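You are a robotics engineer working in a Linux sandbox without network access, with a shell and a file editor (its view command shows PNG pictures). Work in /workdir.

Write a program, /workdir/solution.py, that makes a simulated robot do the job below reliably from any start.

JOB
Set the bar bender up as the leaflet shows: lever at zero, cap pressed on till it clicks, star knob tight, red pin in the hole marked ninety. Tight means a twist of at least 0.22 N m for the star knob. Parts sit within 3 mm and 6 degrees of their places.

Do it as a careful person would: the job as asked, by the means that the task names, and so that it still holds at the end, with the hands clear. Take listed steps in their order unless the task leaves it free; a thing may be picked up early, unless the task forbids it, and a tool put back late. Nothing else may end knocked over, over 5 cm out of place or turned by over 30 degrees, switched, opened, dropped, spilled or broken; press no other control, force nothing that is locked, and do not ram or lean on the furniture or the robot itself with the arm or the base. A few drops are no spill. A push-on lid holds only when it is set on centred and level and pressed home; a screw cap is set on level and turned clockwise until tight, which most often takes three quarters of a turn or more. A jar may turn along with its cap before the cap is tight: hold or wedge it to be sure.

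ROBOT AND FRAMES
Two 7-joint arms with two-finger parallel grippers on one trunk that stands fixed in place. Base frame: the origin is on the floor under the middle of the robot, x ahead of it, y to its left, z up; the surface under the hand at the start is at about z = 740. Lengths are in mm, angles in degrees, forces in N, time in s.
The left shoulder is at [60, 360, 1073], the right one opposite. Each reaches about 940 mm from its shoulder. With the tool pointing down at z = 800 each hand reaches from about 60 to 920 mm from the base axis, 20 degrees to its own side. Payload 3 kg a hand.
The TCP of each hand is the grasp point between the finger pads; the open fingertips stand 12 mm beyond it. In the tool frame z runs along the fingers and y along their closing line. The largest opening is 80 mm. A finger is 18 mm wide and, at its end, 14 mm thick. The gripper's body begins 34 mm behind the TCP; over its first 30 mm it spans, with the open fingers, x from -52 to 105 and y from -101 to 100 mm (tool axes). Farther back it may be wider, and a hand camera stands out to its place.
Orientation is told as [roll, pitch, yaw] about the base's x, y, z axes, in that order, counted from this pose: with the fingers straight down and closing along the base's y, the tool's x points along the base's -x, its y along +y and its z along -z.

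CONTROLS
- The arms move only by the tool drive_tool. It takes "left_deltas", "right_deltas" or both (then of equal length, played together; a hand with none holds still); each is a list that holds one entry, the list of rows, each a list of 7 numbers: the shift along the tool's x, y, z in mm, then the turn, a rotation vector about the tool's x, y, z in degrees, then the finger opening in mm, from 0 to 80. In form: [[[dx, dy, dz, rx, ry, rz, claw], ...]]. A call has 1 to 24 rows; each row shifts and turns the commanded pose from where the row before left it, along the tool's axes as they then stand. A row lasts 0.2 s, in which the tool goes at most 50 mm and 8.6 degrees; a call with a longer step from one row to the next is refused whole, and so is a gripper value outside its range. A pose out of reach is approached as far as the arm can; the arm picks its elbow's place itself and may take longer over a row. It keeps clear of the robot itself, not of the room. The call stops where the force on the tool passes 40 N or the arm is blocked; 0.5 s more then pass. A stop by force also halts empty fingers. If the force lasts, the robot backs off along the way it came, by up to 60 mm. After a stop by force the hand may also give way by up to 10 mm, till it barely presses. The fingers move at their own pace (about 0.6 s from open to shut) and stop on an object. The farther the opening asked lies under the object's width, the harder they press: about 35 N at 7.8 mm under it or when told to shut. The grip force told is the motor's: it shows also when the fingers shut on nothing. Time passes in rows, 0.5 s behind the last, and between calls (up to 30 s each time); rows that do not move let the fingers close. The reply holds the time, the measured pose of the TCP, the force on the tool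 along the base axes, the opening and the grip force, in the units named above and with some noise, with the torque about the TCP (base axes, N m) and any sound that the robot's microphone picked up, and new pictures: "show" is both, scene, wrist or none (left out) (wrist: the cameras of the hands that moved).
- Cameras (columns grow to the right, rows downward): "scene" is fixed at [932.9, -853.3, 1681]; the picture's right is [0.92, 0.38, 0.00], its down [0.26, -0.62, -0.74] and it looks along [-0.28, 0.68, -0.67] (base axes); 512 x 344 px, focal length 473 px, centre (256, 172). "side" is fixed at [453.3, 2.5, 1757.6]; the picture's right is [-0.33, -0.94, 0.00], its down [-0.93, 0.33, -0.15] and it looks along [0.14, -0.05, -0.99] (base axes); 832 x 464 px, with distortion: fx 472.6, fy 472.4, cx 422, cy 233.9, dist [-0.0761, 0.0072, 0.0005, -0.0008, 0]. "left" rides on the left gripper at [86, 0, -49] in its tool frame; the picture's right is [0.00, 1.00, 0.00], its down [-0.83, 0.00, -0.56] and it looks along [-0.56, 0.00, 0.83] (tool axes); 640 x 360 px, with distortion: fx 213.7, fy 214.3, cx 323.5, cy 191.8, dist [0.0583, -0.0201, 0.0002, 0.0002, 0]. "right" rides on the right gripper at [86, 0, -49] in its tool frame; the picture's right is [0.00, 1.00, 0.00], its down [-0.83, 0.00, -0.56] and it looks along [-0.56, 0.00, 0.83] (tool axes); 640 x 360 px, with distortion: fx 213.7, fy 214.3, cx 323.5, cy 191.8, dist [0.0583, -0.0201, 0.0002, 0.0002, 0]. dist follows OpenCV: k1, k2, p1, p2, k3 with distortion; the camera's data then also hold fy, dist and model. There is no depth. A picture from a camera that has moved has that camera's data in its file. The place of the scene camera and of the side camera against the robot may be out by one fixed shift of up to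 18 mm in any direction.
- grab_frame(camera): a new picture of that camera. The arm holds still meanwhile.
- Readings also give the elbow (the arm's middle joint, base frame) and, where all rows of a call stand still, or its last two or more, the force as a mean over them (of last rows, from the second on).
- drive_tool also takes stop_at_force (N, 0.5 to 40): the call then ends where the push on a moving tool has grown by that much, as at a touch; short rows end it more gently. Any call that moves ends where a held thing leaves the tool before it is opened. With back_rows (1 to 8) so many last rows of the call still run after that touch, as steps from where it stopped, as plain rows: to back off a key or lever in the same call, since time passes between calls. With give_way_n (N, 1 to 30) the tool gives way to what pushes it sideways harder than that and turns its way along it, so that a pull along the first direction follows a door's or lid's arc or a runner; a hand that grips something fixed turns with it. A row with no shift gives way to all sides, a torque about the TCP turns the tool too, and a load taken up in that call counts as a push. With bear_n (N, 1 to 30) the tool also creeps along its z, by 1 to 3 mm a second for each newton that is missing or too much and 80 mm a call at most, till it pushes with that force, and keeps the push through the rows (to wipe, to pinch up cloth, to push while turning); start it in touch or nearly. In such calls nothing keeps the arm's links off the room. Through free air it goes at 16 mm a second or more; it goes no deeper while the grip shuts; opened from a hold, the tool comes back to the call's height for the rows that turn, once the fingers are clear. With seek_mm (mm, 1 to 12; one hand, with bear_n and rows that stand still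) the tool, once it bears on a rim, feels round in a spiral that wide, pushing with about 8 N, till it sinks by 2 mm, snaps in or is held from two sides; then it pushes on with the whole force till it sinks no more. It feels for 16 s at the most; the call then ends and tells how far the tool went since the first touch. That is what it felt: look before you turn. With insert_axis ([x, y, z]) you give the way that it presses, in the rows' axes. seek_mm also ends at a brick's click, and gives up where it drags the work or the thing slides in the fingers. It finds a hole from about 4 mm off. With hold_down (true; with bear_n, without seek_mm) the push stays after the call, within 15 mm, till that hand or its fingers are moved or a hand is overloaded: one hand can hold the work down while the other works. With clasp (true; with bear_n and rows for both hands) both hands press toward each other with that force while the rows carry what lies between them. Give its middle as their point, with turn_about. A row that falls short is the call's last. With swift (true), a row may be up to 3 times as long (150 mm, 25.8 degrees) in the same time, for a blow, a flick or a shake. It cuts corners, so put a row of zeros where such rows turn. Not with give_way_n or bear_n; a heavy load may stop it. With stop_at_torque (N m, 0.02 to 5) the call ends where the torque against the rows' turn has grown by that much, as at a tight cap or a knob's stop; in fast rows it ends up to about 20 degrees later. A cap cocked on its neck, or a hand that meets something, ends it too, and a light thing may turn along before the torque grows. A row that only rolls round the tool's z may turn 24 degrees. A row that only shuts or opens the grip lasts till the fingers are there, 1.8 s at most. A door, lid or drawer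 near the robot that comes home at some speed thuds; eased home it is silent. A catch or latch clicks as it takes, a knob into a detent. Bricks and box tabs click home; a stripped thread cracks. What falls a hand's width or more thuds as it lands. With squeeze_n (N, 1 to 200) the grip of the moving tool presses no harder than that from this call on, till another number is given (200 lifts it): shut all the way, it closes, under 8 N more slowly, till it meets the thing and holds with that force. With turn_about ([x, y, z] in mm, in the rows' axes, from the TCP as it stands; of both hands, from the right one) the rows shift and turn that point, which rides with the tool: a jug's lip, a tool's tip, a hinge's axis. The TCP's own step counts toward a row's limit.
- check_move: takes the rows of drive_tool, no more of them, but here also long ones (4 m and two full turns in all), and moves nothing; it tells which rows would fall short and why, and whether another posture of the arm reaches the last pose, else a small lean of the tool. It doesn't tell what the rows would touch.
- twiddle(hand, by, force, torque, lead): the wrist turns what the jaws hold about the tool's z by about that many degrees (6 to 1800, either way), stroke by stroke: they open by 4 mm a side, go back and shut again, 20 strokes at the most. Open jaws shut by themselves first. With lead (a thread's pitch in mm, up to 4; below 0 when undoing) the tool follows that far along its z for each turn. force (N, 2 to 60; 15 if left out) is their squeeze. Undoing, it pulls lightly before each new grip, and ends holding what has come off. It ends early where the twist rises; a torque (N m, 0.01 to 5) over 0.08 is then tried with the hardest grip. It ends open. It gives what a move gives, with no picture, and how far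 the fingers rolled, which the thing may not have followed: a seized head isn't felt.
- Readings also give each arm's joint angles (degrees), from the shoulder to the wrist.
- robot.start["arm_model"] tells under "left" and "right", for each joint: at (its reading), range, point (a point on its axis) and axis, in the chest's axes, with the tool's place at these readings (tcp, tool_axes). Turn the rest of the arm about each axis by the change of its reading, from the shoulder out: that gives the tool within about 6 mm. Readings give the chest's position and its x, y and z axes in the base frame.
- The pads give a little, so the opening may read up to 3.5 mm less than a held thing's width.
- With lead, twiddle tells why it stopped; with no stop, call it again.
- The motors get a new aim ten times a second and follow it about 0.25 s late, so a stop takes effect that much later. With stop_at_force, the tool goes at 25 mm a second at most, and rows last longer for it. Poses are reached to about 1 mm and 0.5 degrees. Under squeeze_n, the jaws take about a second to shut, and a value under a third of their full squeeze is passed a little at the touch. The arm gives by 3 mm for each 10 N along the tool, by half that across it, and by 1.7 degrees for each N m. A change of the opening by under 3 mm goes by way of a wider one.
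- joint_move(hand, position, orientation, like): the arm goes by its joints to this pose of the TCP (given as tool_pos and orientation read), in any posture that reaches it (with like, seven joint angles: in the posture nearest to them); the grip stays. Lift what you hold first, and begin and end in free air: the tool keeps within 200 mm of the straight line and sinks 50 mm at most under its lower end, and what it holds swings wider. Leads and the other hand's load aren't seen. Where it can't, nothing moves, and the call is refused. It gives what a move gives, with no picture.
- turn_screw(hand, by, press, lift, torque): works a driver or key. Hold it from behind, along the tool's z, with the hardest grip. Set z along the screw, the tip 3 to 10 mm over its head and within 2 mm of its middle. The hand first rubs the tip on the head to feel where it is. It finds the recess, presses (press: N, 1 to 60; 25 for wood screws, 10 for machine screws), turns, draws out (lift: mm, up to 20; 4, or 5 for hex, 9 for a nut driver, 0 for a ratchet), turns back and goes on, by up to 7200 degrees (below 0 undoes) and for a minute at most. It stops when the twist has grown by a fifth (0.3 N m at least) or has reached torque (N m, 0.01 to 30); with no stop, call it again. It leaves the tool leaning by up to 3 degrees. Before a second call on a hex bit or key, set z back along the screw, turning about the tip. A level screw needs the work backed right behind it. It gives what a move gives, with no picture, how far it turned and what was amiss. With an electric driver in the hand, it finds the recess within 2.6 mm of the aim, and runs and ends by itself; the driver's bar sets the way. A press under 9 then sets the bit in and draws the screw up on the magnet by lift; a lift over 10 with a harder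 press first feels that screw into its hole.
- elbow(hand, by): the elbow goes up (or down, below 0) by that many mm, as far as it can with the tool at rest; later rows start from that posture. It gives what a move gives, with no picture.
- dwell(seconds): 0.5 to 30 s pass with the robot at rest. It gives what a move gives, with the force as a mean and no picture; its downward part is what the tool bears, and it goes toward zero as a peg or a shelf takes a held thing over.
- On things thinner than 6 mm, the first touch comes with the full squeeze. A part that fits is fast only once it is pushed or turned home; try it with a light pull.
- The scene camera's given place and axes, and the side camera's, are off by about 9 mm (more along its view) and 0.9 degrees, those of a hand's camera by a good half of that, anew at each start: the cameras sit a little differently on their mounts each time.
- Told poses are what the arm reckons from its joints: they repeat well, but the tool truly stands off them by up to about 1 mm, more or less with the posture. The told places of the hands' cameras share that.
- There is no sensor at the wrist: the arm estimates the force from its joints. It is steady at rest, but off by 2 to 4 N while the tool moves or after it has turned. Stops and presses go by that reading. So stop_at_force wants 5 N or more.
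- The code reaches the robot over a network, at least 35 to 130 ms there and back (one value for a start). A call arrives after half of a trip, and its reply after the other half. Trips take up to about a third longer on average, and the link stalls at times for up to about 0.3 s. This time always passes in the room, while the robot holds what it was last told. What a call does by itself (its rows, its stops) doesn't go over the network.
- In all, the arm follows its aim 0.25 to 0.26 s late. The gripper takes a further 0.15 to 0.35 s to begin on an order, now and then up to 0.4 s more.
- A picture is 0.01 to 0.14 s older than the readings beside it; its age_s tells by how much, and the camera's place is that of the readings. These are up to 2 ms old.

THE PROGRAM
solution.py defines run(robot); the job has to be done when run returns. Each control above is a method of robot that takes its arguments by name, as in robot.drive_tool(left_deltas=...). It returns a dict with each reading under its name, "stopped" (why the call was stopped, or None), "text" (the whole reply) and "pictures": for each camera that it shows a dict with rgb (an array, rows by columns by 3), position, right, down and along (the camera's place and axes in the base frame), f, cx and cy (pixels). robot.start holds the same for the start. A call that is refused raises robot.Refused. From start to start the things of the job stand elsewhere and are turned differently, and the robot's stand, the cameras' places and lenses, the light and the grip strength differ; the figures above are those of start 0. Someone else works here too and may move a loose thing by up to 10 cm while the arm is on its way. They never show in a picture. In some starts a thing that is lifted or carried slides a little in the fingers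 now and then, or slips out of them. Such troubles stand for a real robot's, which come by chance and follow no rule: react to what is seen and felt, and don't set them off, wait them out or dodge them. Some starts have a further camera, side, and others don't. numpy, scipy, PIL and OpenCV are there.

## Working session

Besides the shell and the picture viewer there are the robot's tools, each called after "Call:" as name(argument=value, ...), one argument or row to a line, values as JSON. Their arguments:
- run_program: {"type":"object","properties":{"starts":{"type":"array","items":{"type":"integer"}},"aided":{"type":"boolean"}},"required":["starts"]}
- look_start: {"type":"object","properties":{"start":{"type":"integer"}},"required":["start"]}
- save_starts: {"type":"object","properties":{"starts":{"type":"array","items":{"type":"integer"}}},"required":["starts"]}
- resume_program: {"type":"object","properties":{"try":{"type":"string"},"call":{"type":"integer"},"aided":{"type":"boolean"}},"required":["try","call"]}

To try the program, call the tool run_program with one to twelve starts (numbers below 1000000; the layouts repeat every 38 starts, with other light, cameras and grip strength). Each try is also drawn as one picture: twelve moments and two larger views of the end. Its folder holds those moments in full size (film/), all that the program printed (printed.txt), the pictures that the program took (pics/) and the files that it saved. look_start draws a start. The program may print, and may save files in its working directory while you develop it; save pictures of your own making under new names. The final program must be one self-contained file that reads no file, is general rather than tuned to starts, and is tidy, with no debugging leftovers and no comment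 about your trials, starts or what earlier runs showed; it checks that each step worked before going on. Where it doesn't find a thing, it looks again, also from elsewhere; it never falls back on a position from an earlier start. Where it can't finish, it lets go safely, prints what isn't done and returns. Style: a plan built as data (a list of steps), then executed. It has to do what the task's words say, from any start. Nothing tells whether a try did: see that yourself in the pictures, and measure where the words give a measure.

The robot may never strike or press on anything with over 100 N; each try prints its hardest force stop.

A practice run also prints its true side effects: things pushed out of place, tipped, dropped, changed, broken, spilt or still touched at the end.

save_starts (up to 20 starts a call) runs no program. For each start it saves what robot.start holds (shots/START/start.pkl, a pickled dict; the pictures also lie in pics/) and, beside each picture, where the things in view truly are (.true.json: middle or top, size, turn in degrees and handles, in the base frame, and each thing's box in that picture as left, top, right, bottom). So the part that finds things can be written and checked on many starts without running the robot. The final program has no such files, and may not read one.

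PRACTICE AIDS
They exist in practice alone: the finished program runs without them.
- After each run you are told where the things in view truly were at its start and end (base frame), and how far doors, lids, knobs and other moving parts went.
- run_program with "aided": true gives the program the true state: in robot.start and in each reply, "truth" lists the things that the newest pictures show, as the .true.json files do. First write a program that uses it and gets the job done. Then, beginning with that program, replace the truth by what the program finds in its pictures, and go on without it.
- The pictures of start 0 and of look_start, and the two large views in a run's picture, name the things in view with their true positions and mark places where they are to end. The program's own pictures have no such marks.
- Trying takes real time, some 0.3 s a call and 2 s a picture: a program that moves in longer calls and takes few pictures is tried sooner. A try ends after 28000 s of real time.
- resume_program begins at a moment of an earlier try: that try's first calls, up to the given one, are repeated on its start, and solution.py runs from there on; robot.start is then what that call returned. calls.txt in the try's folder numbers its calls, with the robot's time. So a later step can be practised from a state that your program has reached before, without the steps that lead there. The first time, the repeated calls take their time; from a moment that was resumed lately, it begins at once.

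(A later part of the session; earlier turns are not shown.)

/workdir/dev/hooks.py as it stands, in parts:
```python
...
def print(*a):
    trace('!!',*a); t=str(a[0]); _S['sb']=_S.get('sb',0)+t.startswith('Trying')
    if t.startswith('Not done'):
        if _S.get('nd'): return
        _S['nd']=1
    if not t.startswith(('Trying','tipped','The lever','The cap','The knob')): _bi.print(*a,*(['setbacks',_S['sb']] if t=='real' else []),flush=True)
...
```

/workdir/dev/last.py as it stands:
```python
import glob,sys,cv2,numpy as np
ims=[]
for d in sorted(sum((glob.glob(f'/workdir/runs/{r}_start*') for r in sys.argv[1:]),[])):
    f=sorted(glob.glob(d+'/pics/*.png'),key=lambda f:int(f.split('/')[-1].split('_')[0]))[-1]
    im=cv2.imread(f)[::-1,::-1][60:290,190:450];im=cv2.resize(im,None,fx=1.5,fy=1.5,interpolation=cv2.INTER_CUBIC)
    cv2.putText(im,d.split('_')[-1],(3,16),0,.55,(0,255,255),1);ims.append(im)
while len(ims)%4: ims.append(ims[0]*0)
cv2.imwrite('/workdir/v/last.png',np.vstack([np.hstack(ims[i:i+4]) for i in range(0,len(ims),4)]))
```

View /workdir/v/last.png

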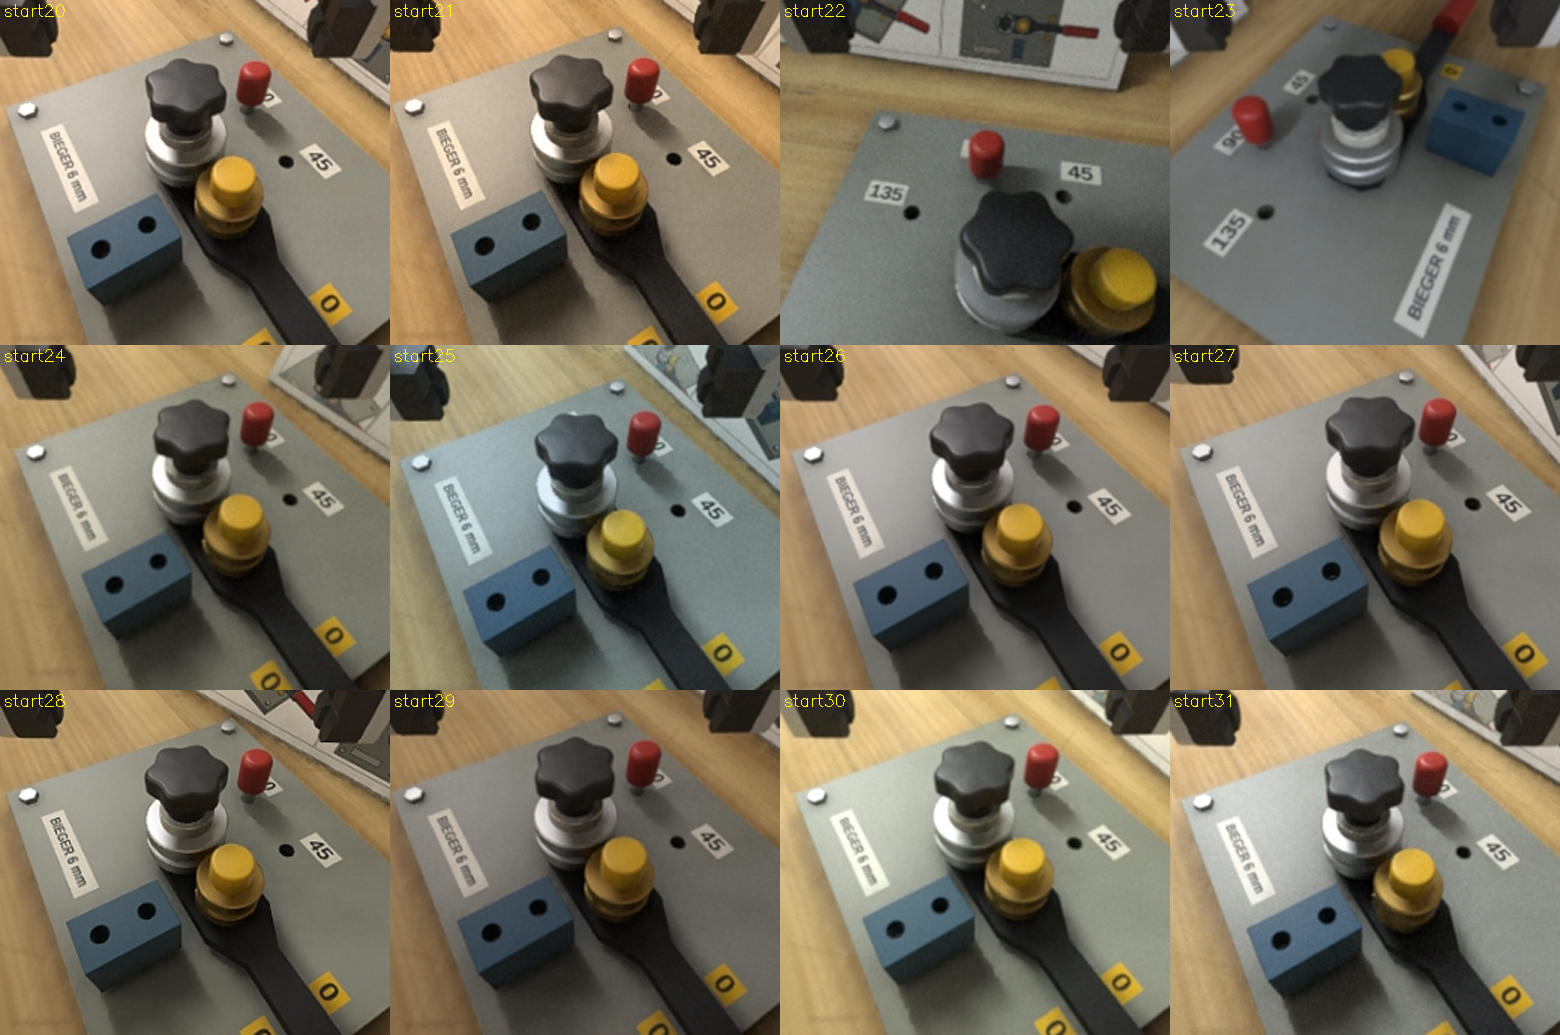

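Call:
run_program(
  starts=[32,33,34,35,36,37],
)

```text
start 32: the program ran to its end; ended at 801 s after 296 calls; force stops 0; side effects: none; picture: runs/039_start32/film.png
truly, at the start (base frame, mm): bending lever middle [700.0, -201.0, 762.0], turned -16.0 degrees; counter roller middle [613.0, 462.0, 753.0], turned 84.0 degrees; forming roll middle [473.0, 67.0, 753.0], turned -30.0 degrees; nylon washer middle [546.0, 300.0, 744.0], turned 30.0 degrees; stop block middle [388.0, -79.0, 758.0], turned 6.0 degrees; angle pin middle [769.0, -329.0, 768.0], turned 174.0 degrees; retaining cap middle [569.0, 401.0, 747.0], turned 48.0 degrees; star knob middle [792.0, 306.0, 754.0], turned 47.0 degrees; pin block middle [705.0, -320.0, 755.0], turned -90.0 degrees
truly, at the end (base frame, mm): bending lever middle [655.0, -76.0, 778.0], turned -90.0 degrees; counter roller middle [655.0, -17.0, 779.0], turned 84.0 degrees; forming roll middle [655.0, 30.0, 779.0], turned -29.0 degrees; nylon washer middle [655.0, 30.0, 796.0], turned 31.0 degrees; stop block middle [597.0, -13.0, 774.0], turned -90.0 degrees; angle pin middle [722.0, 51.0, 768.0], turned -172.0 degrees; retaining cap middle [655.0, -17.0, 801.0], turned 48.0 degrees; star knob middle [655.0, 30.0, 815.0], turned 22.0 degrees
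The lever stands 0.4 degrees from zero.
The lever stands 0.1 degrees from zero.
The cap has clicked.
The lever stands 0.0 degrees from zero.
The knob stands a twist of at least 0.28 N m.
Trying to put the red pin in the hole marked 90: stopped in row 14 (right hand): the held thing left the tool; the commanded pose is now the measured one.
The lever stands 0.2 degrees from zero.
The lever stands 0.1 degrees from zero.
The bar bender is set up.

start 33: the program ran to its end; ended at 712 s after 259 calls; force stops 0; side effects: none; picture: runs/039_start33/film.png
truly, at the start (base frame, mm): bending lever middle [643.0, -237.0, 762.0], turned -16.0 degrees; counter roller middle [507.0, 80.0, 753.0], turned 11.0 degrees; forming roll middle [739.0, 350.0, 753.0], turned 127.0 degrees; nylon washer middle [489.0, 333.0, 744.0], turned 115.0 degrees; stop block middle [845.0, -355.0, 758.0], turned -94.0 degrees; angle pin middle [700.0, -408.0, 768.0], turned -178.0 degrees; retaining cap middle [623.0, 268.0, 747.0], turned -54.0 degrees; star knob middle [780.0, 258.0, 754.0], turned 81.0 degrees; pin block middle [727.0, -384.0, 755.0], turned -117.0 degrees
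truly, at the end (base frame, mm): bending lever middle [654.0, -126.0, 778.0], turned -91.0 degrees; counter roller middle [655.0, -66.0, 779.0], turned 0.0 degrees; forming roll middle [655.0, -19.0, 779.0], turned 127.0 degrees; nylon washer middle [655.0, -19.0, 796.0], turned 115.0 degrees; stop block middle [597.0, -63.0, 774.0], turned -89.0 degrees; angle pin middle [722.0, 1.0, 768.0], turned -179.0 degrees; retaining cap middle [655.0, -67.0, 800.0], turned -56.0 degrees; star knob middle [655.0, -20.0, 815.0], turned 57.0 degrees
The lever stands 0.3 degrees from zero.
The lever stands 0.3 degrees from zero.
The cap has clicked.
The lever stands 0.3 degrees from zero.
The knob stands a twist of at least 0.50 N m.
The lever stands 0.3 degrees from zero.
The bar bender is set up.

start 34: the program ran to its end; ended at 822 s after 304 calls; force stops 0; side effects: none; picture: runs/039_start34/film.png
truly, at the start (base frame, mm): bending lever middle [632.0, -305.0, 762.0], turned -11.0 degrees; counter roller middle [478.0, -43.0, 753.0], turned -80.0 degrees; forming roll middle [704.0, 112.0, 753.0], turned -115.0 degrees; nylon washer middle [548.0, 151.0, 744.0], turned -156.0 degrees; stop block middle [601.0, -438.0, 758.0], turned -103.0 degrees; angle pin middle [774.0, -396.0, 768.0], turned 127.0 degrees; retaining cap middle [614.0, 303.0, 747.0], turned 126.0 degrees; star knob middle [772.0, 202.0, 754.0], turned 158.0 degrees; pin block middle [705.0, -420.0, 755.0], turned -90.0 degrees; leaflet middle [944.0, -85.0, 873.0], turned -97.0 degrees
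truly, at the end (base frame, mm): bending lever middle [655.0, -176.0, 778.0], turned -90.0 degrees; counter roller middle [655.0, -116.0, 779.0], turned -81.0 degrees; forming roll middle [655.0, -70.0, 779.0], turned -115.0 degrees; nylon washer middle [655.0, -69.0, 796.0], turned -156.0 degrees; stop block middle [597.0, -113.0, 774.0], turned 90.0 degrees; angle pin middle [722.0, -49.0, 768.0], turned 127.0 degrees; retaining cap middle [655.0, -117.0, 801.0], turned 125.0 degrees; star knob middle [655.0, -70.0, 815.0], turned 130.0 degrees
Trying to put the lever on the post: stopped in row 9 (right hand): the held thing left the tool; the commanded pose is now the measured one.
The lever stands 0.4 degrees from zero.
The lever stands 0.0 degrees from zero.
The cap has clicked.
Trying to put the washer on the post: the nylon washer or a thing beside it lies differently now.
The lever stands 0.0 degrees from zero.
The knob stands a twist of at least 0.48 N m.
The lever stands 0.0 degrees from zero.
The bar bender is set up.

start 35: the program ran to its end; ended at 837 s after 322 calls; force stops 0; side effects: none; picture: runs/039_start35/film.png
truly, at the start (base frame, mm): bending lever middle [658.0, -285.0, 762.0], turned -3.0 degrees; counter roller middle [479.0, 26.0, 753.0], turned 132.0 degrees; forming roll middle [515.0, 297.0, 753.0], turned 101.0 degrees; nylon washer middle [570.0, -188.0, 744.0], turned -101.0 degrees; stop block middle [816.0, -127.0, 758.0], turned 178.0 degrees; angle pin middle [835.0, -346.0, 768.0], turned 80.0 degrees; retaining cap middle [473.0, 184.0, 747.0], turned 12.0 degrees; star knob middle [660.0, 148.0, 754.0], turned 18.0 degrees; pin block middle [705.0, -370.0, 755.0], turned -90.0 degrees
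truly, at the end (base frame, mm): bending lever middle [654.0, -126.0, 778.0], turned -91.0 degrees; counter roller middle [655.0, -66.0, 779.0], turned 132.0 degrees; forming roll middle [655.0, -19.0, 779.0], turned 101.0 degrees; nylon washer middle [655.0, -20.0, 796.0], turned -98.0 degrees; stop block middle [597.0, -63.0, 774.0], turned 90.0 degrees; angle pin middle [722.0, 1.0, 768.0], turned 80.0 degrees; retaining cap middle [655.0, -67.0, 800.0], turned 12.0 degrees; star knob middle [655.0, -20.0, 815.0], turned -2.0 degrees
The lever stands 0.2 degrees from zero.
The lever stands 0.5 degrees from zero.
The cap has clicked.
Trying to put the forming roll on the post: stopped in row 8 (left hand): the held thing left the tool; the commanded pose is now the measured one.
The lever stands 0.4 degrees from zero.
Trying to put the washer on the post: the nylon washer or a thing beside it lies differently now.
The lever stands 0.4 degrees from zero.
The knob stands a twist of at least 0.39 N m.
The lever stands 0.3 degrees from zero.
The lever stands 0.4 degrees from zero.
The bar bender is set up.

start 36: the program ran to its end; ended at 1115 s after 388 calls; force stops 0; side effects: none; picture: runs/039_start36/film.png
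truly, at the start (base frame, mm): bending lever middle [714.0, -196.0, 762.0], turned 4.0 degrees; counter roller middle [795.0, 364.0, 753.0], turned 79.0 degrees; forming roll middle [614.0, 343.0, 753.0], turned 163.0 degrees; nylon washer middle [748.0, 280.0, 744.0], turned -170.0 degrees; stop block middle [714.0, -112.0, 758.0], turned -170.0 degrees; angle pin middle [877.0, -250.0, 768.0], turned -173.0 degrees; retaining cap middle [641.0, 458.0, 747.0], turned -67.0 degrees; star knob middle [816.0, 517.0, 754.0], turned -106.0 degrees; pin block middle [805.0, -270.0, 755.0], turned -90.0 degrees
truly, at the end (base frame, mm): bending lever middle [755.0, -26.0, 778.0], turned -90.0 degrees; counter roller middle [755.0, 33.0, 779.0], turned 79.0 degrees; forming roll middle [755.0, 81.0, 779.0], turned 164.0 degrees; nylon washer middle [755.0, 81.0, 796.0], turned -170.0 degrees; stop block middle [697.0, 38.0, 774.0], turned 90.0 degrees; angle pin middle [822.0, 101.0, 768.0], turned -143.0 degrees; retaining cap middle [756.0, 33.0, 801.0], turned -67.0 degrees; star knob middle [755.0, 80.0, 815.0], turned 21.0 degrees
The lever stands 0.0 degrees from zero.
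The lever stands 0.1 degrees from zero.
The cap has clicked.
Trying to put the star knob on the post: stopped in row 7 (left hand): the held thing left the tool; the commanded pose is now the measured one.
The lever stands 0.1 degrees from zero.
Trying to put the star knob on the post: stopped in row 12 (left hand): the held thing left the tool; the commanded pose is now the measured one.
The lever stands 0.1 degrees from zero.
Trying to put the star knob on the post: stopped in row 10 (left hand): the held thing left the tool; the commanded pose is now the measured one.
The lever stands 0.2 degrees from zero.
Trying to put the star knob on the post: stopped in row 22 (left hand): the held thing left the tool; the commanded pose is now the measured one.
The lever stands 0.1 degrees from zero.
The lever stands 0.1 degrees from zero.
The knob stands a twist of at least 0.33 N m.
The lever stands 0.2 degrees from zero.
The lever stands 0.2 degrees from zero.
The lever stands 0.1 degrees from zero.
The bar bender is set up.

start 37: the program ran to its end; ended at 809 s after 300 calls; force stops 0; side effects: none; picture: runs/039_start37/film.png
truly, at the start (base frame, mm): bending lever middle [650.0, -147.0, 762.0], turned 10.0 degrees; counter roller middle [717.0, 338.0, 753.0], turned 16.0 degrees; forming roll middle [605.0, 272.0, 753.0], turned -5.0 degrees; nylon washer middle [637.0, 370.0, 744.0], turned -53.0 degrees; stop block middle [553.0, -253.0, 758.0], turned 80.0 degrees; angle pin middle [778.0, -362.0, 768.0], turned 155.0 degrees; retaining cap middle [668.0, 234.0, 747.0], turned -125.0 degrees; star knob middle [793.0, 255.0, 754.0], turned 102.0 degrees; pin block middle [755.0, -270.0, 755.0], turned -90.0 degrees
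truly, at the end (base frame, mm): bending lever middle [704.0, -26.0, 778.0], turned -90.0 degrees; counter roller middle [705.0, 34.0, 779.0], turned 16.0 degrees; forming roll middle [705.0, 81.0, 779.0], turned -5.0 degrees; nylon washer middle [705.0, 81.0, 796.0], turned -53.0 degrees; stop block middle [647.0, 37.0, 774.0], turned -90.0 degrees; angle pin middle [772.0, 101.0, 768.0], turned -175.0 degrees; retaining cap middle [705.0, 34.0, 800.0], turned -125.0 degrees; star knob middle [705.0, 80.0, 815.0], turned 76.0 degrees
The lever stands 0.2 degrees from zero.
The lever stands 0.2 degrees from zero.
The cap has clicked.
The lever stands 0.1 degrees from zero.
The knob stands a twist of at least 0.47 N m.
The lever stands 0.1 degrees from zero.
The lever stands 0.2 degrees from zero.
The bar bender is set up.
```

View /workdir/runs/038_start25/film.png

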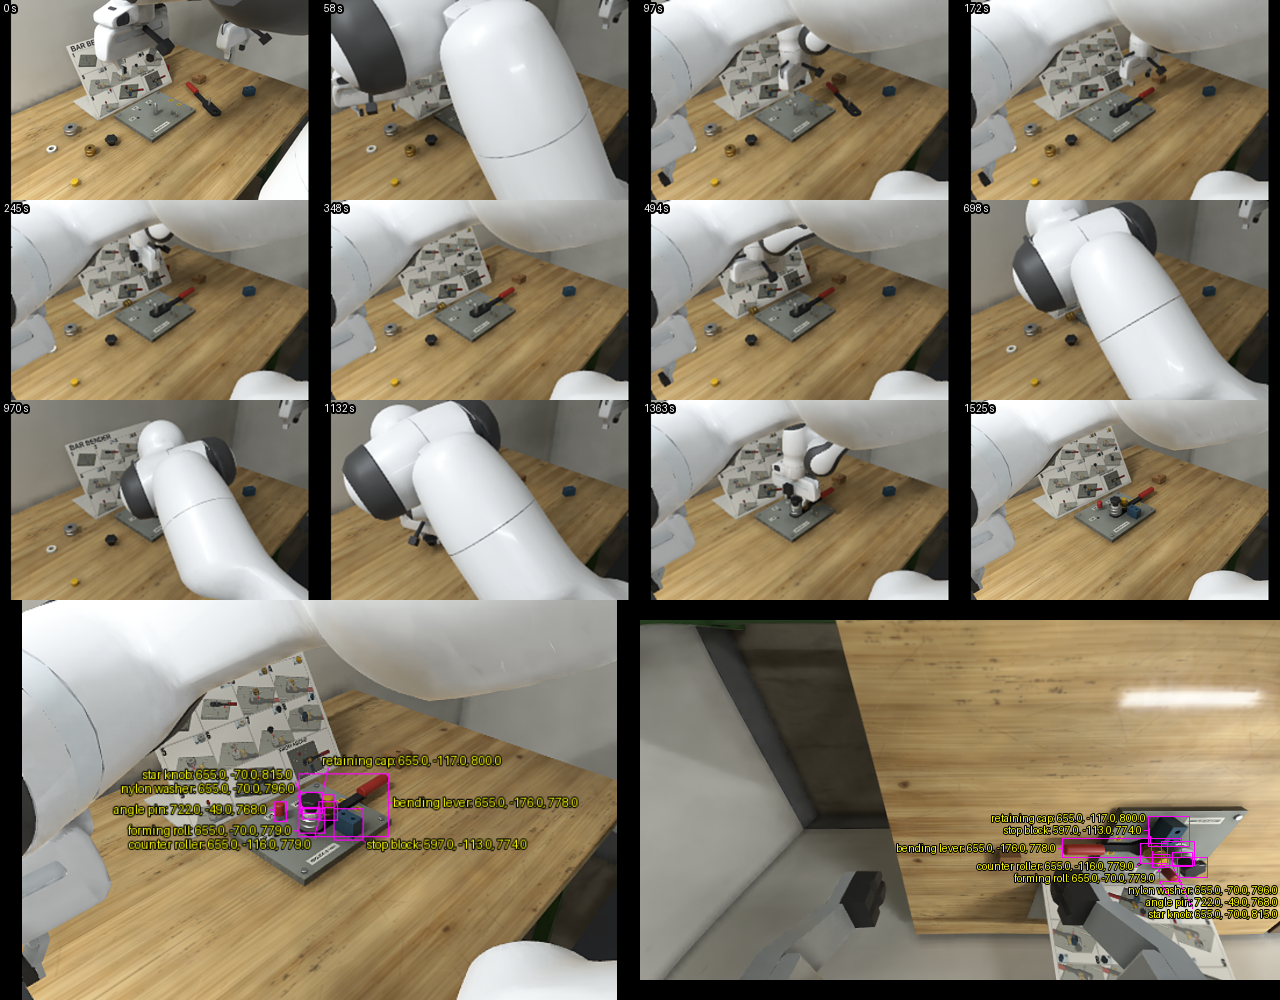

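```bash
cd /workdir && python3 dev/last.py 039 && cmp solution.py runs/039_start37/solution.py && cmp solution.py runs/038_start20/solution.py && echo same; grep -c "left the tool" runs/03[89]_*/printed.txt | grep -v ":0"; grep -h "Trying" runs/03[89]_*/printed.txt | sed 's/stopped in row.*hand): //; s/; the comm.*//' | sort | uniq -c; grep -h "knob stands" runs/03[89]_*/printed.txt | sort | sed -n '1p;$p'; python3 - <<'EOF'
import glob,cv2,numpy as np
fs=sorted(glob.glob('/workdir/runs/039_start36/pics/*left.png'),key=lambda f:int(f.split('/')[-1].split('_')[0]))
print([f.split('/')[-1][:3] for f in fs])
fs=fs[-40:-8]
ims=[]
for f in fs:
    im=cv2.imread(f)[::-1,::-1][20:220,217:417].copy();cv2.putText(im,f.split('/')[-1][:3],(3,14),0,.5,(0,255,255),1);ims.append(im)
cv2.imwrite('/workdir/v/a.png',np.vstack([np.hstack(ims[i:i+8]) for i in range(0,32,8)]))
EOF
```

```text
same
runs/038_start25/printed.txt:1
runs/038_start26/printed.txt:1
runs/038_start28/printed.txt:3
runs/038_start31/printed.txt:1
runs/039_start32/printed.txt:1
runs/039_start34/printed.txt:1
runs/039_start35/printed.txt:1
runs/039_start36/printed.txt:4
      1 Trying to put the cap on the stud: the retaining cap or a thing beside it lies differently now.
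      1 Trying to put the counter roller on the lever's stud: the counter roller or a thing beside it lies differently now.
      1 Trying to put the counter roller on the lever's stud: the fingers can't get at the counter roller.
      2 Trying to put the counter roller on the lever's stud: the held thing left the tool
      1 Trying to put the forming roll on the post: the held thing left the tool
      1 Trying to put the lever on the post: the held thing left the tool
      2 Trying to put the red pin in the hole marked 90: the held thing left the tool
      6 Trying to put the star knob on the post: the held thing left the tool
      1 Trying to put the star knob on the post: the star knob or a thing beside it lies differently now.
      1 Trying to put the stop block on its dowels: the held thing left the tool
      1 Trying to put the stop block on its dowels: the stop block is not in the fingers as it was.
      2 Trying to put the washer on the post: the nylon washer or a thing beside it lies differently now.
The knob stands a twist of at least 0.28 N m.
The knob stands a twist of at least 0.50 N m.
['000', '006', '008', '011', '014', '016', '021', '024', '026', '113', '116', '121', '129', '135', '139', '144', '152', '154', '155', '163', '170', '173', '177', '185', '191', '195', '199', '207', '213', '216', '222', '224', '227', '228', '234', '237', '244', '246', '249', '250', '257', '260', '266', '268', '271', '272', '278', '281', '287', '289', '292', '294', '297', '298', '304', '307', '311', '319', '322', '323', '350', '352', '353', '359', '362', '367', '375', '412', '415', '420', '428', '430', '431', '433', '434']
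```

View /workdir/v/last.png

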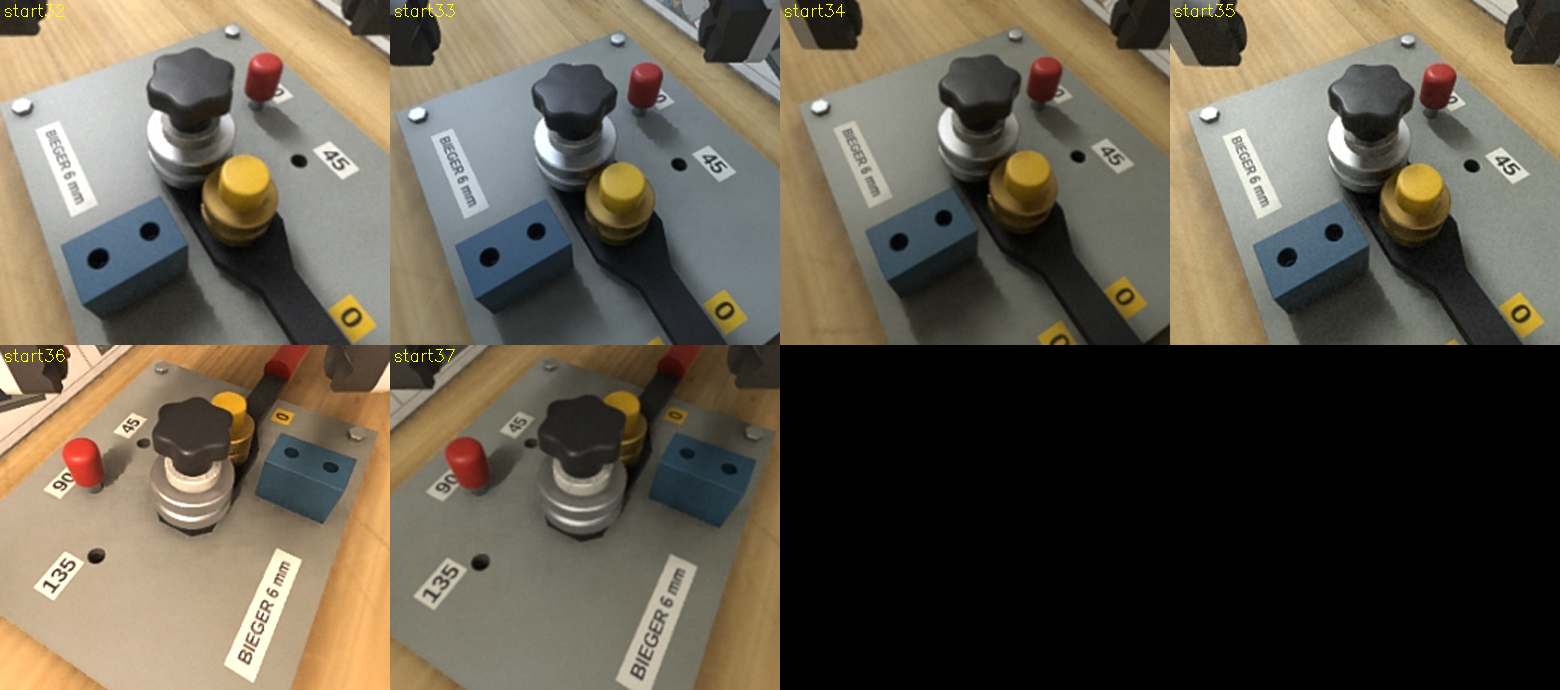

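View /workdir/v/a.png

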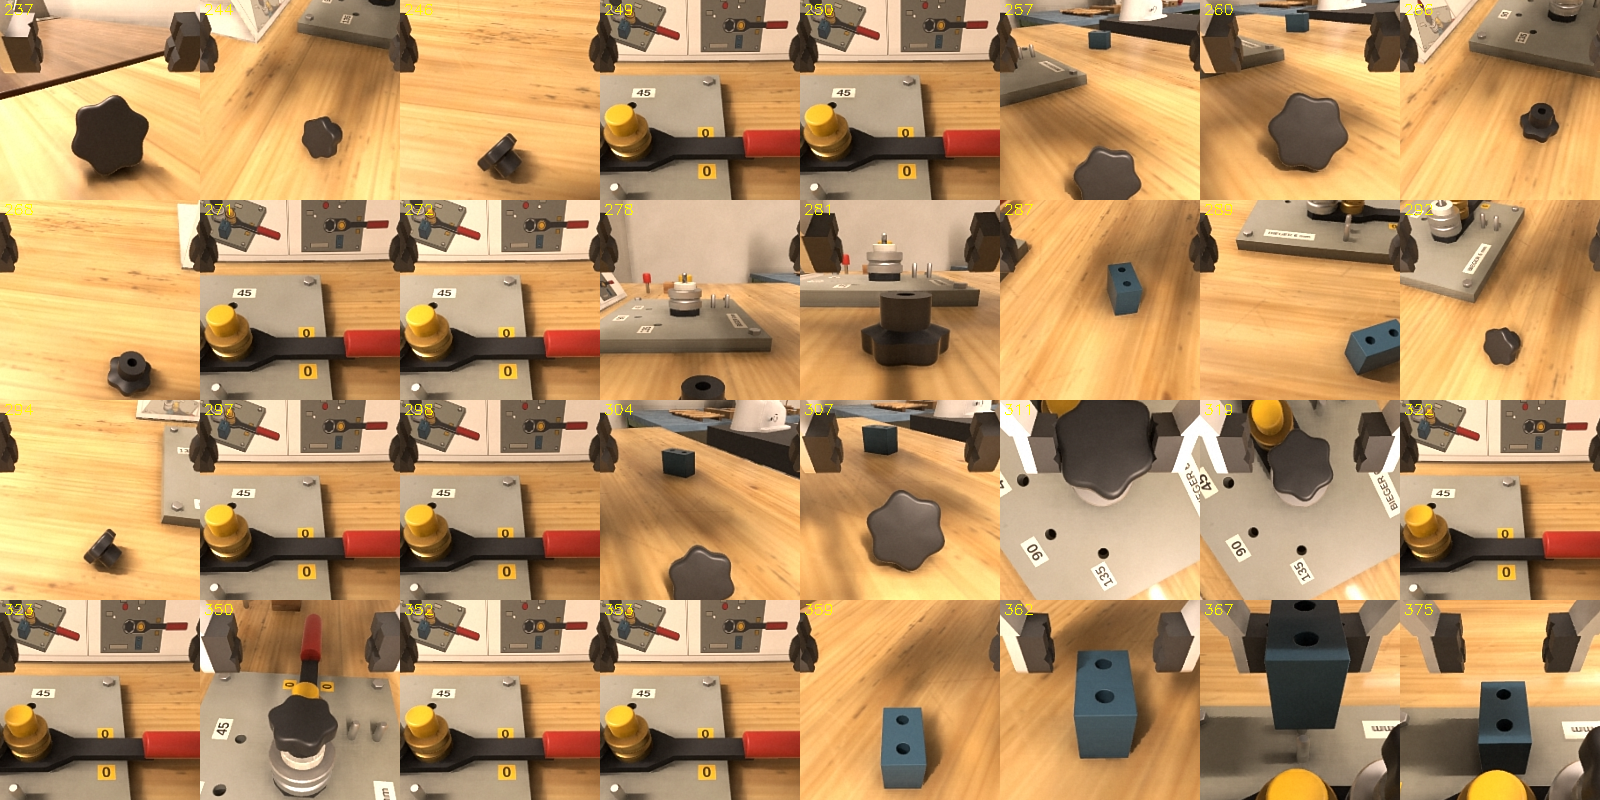

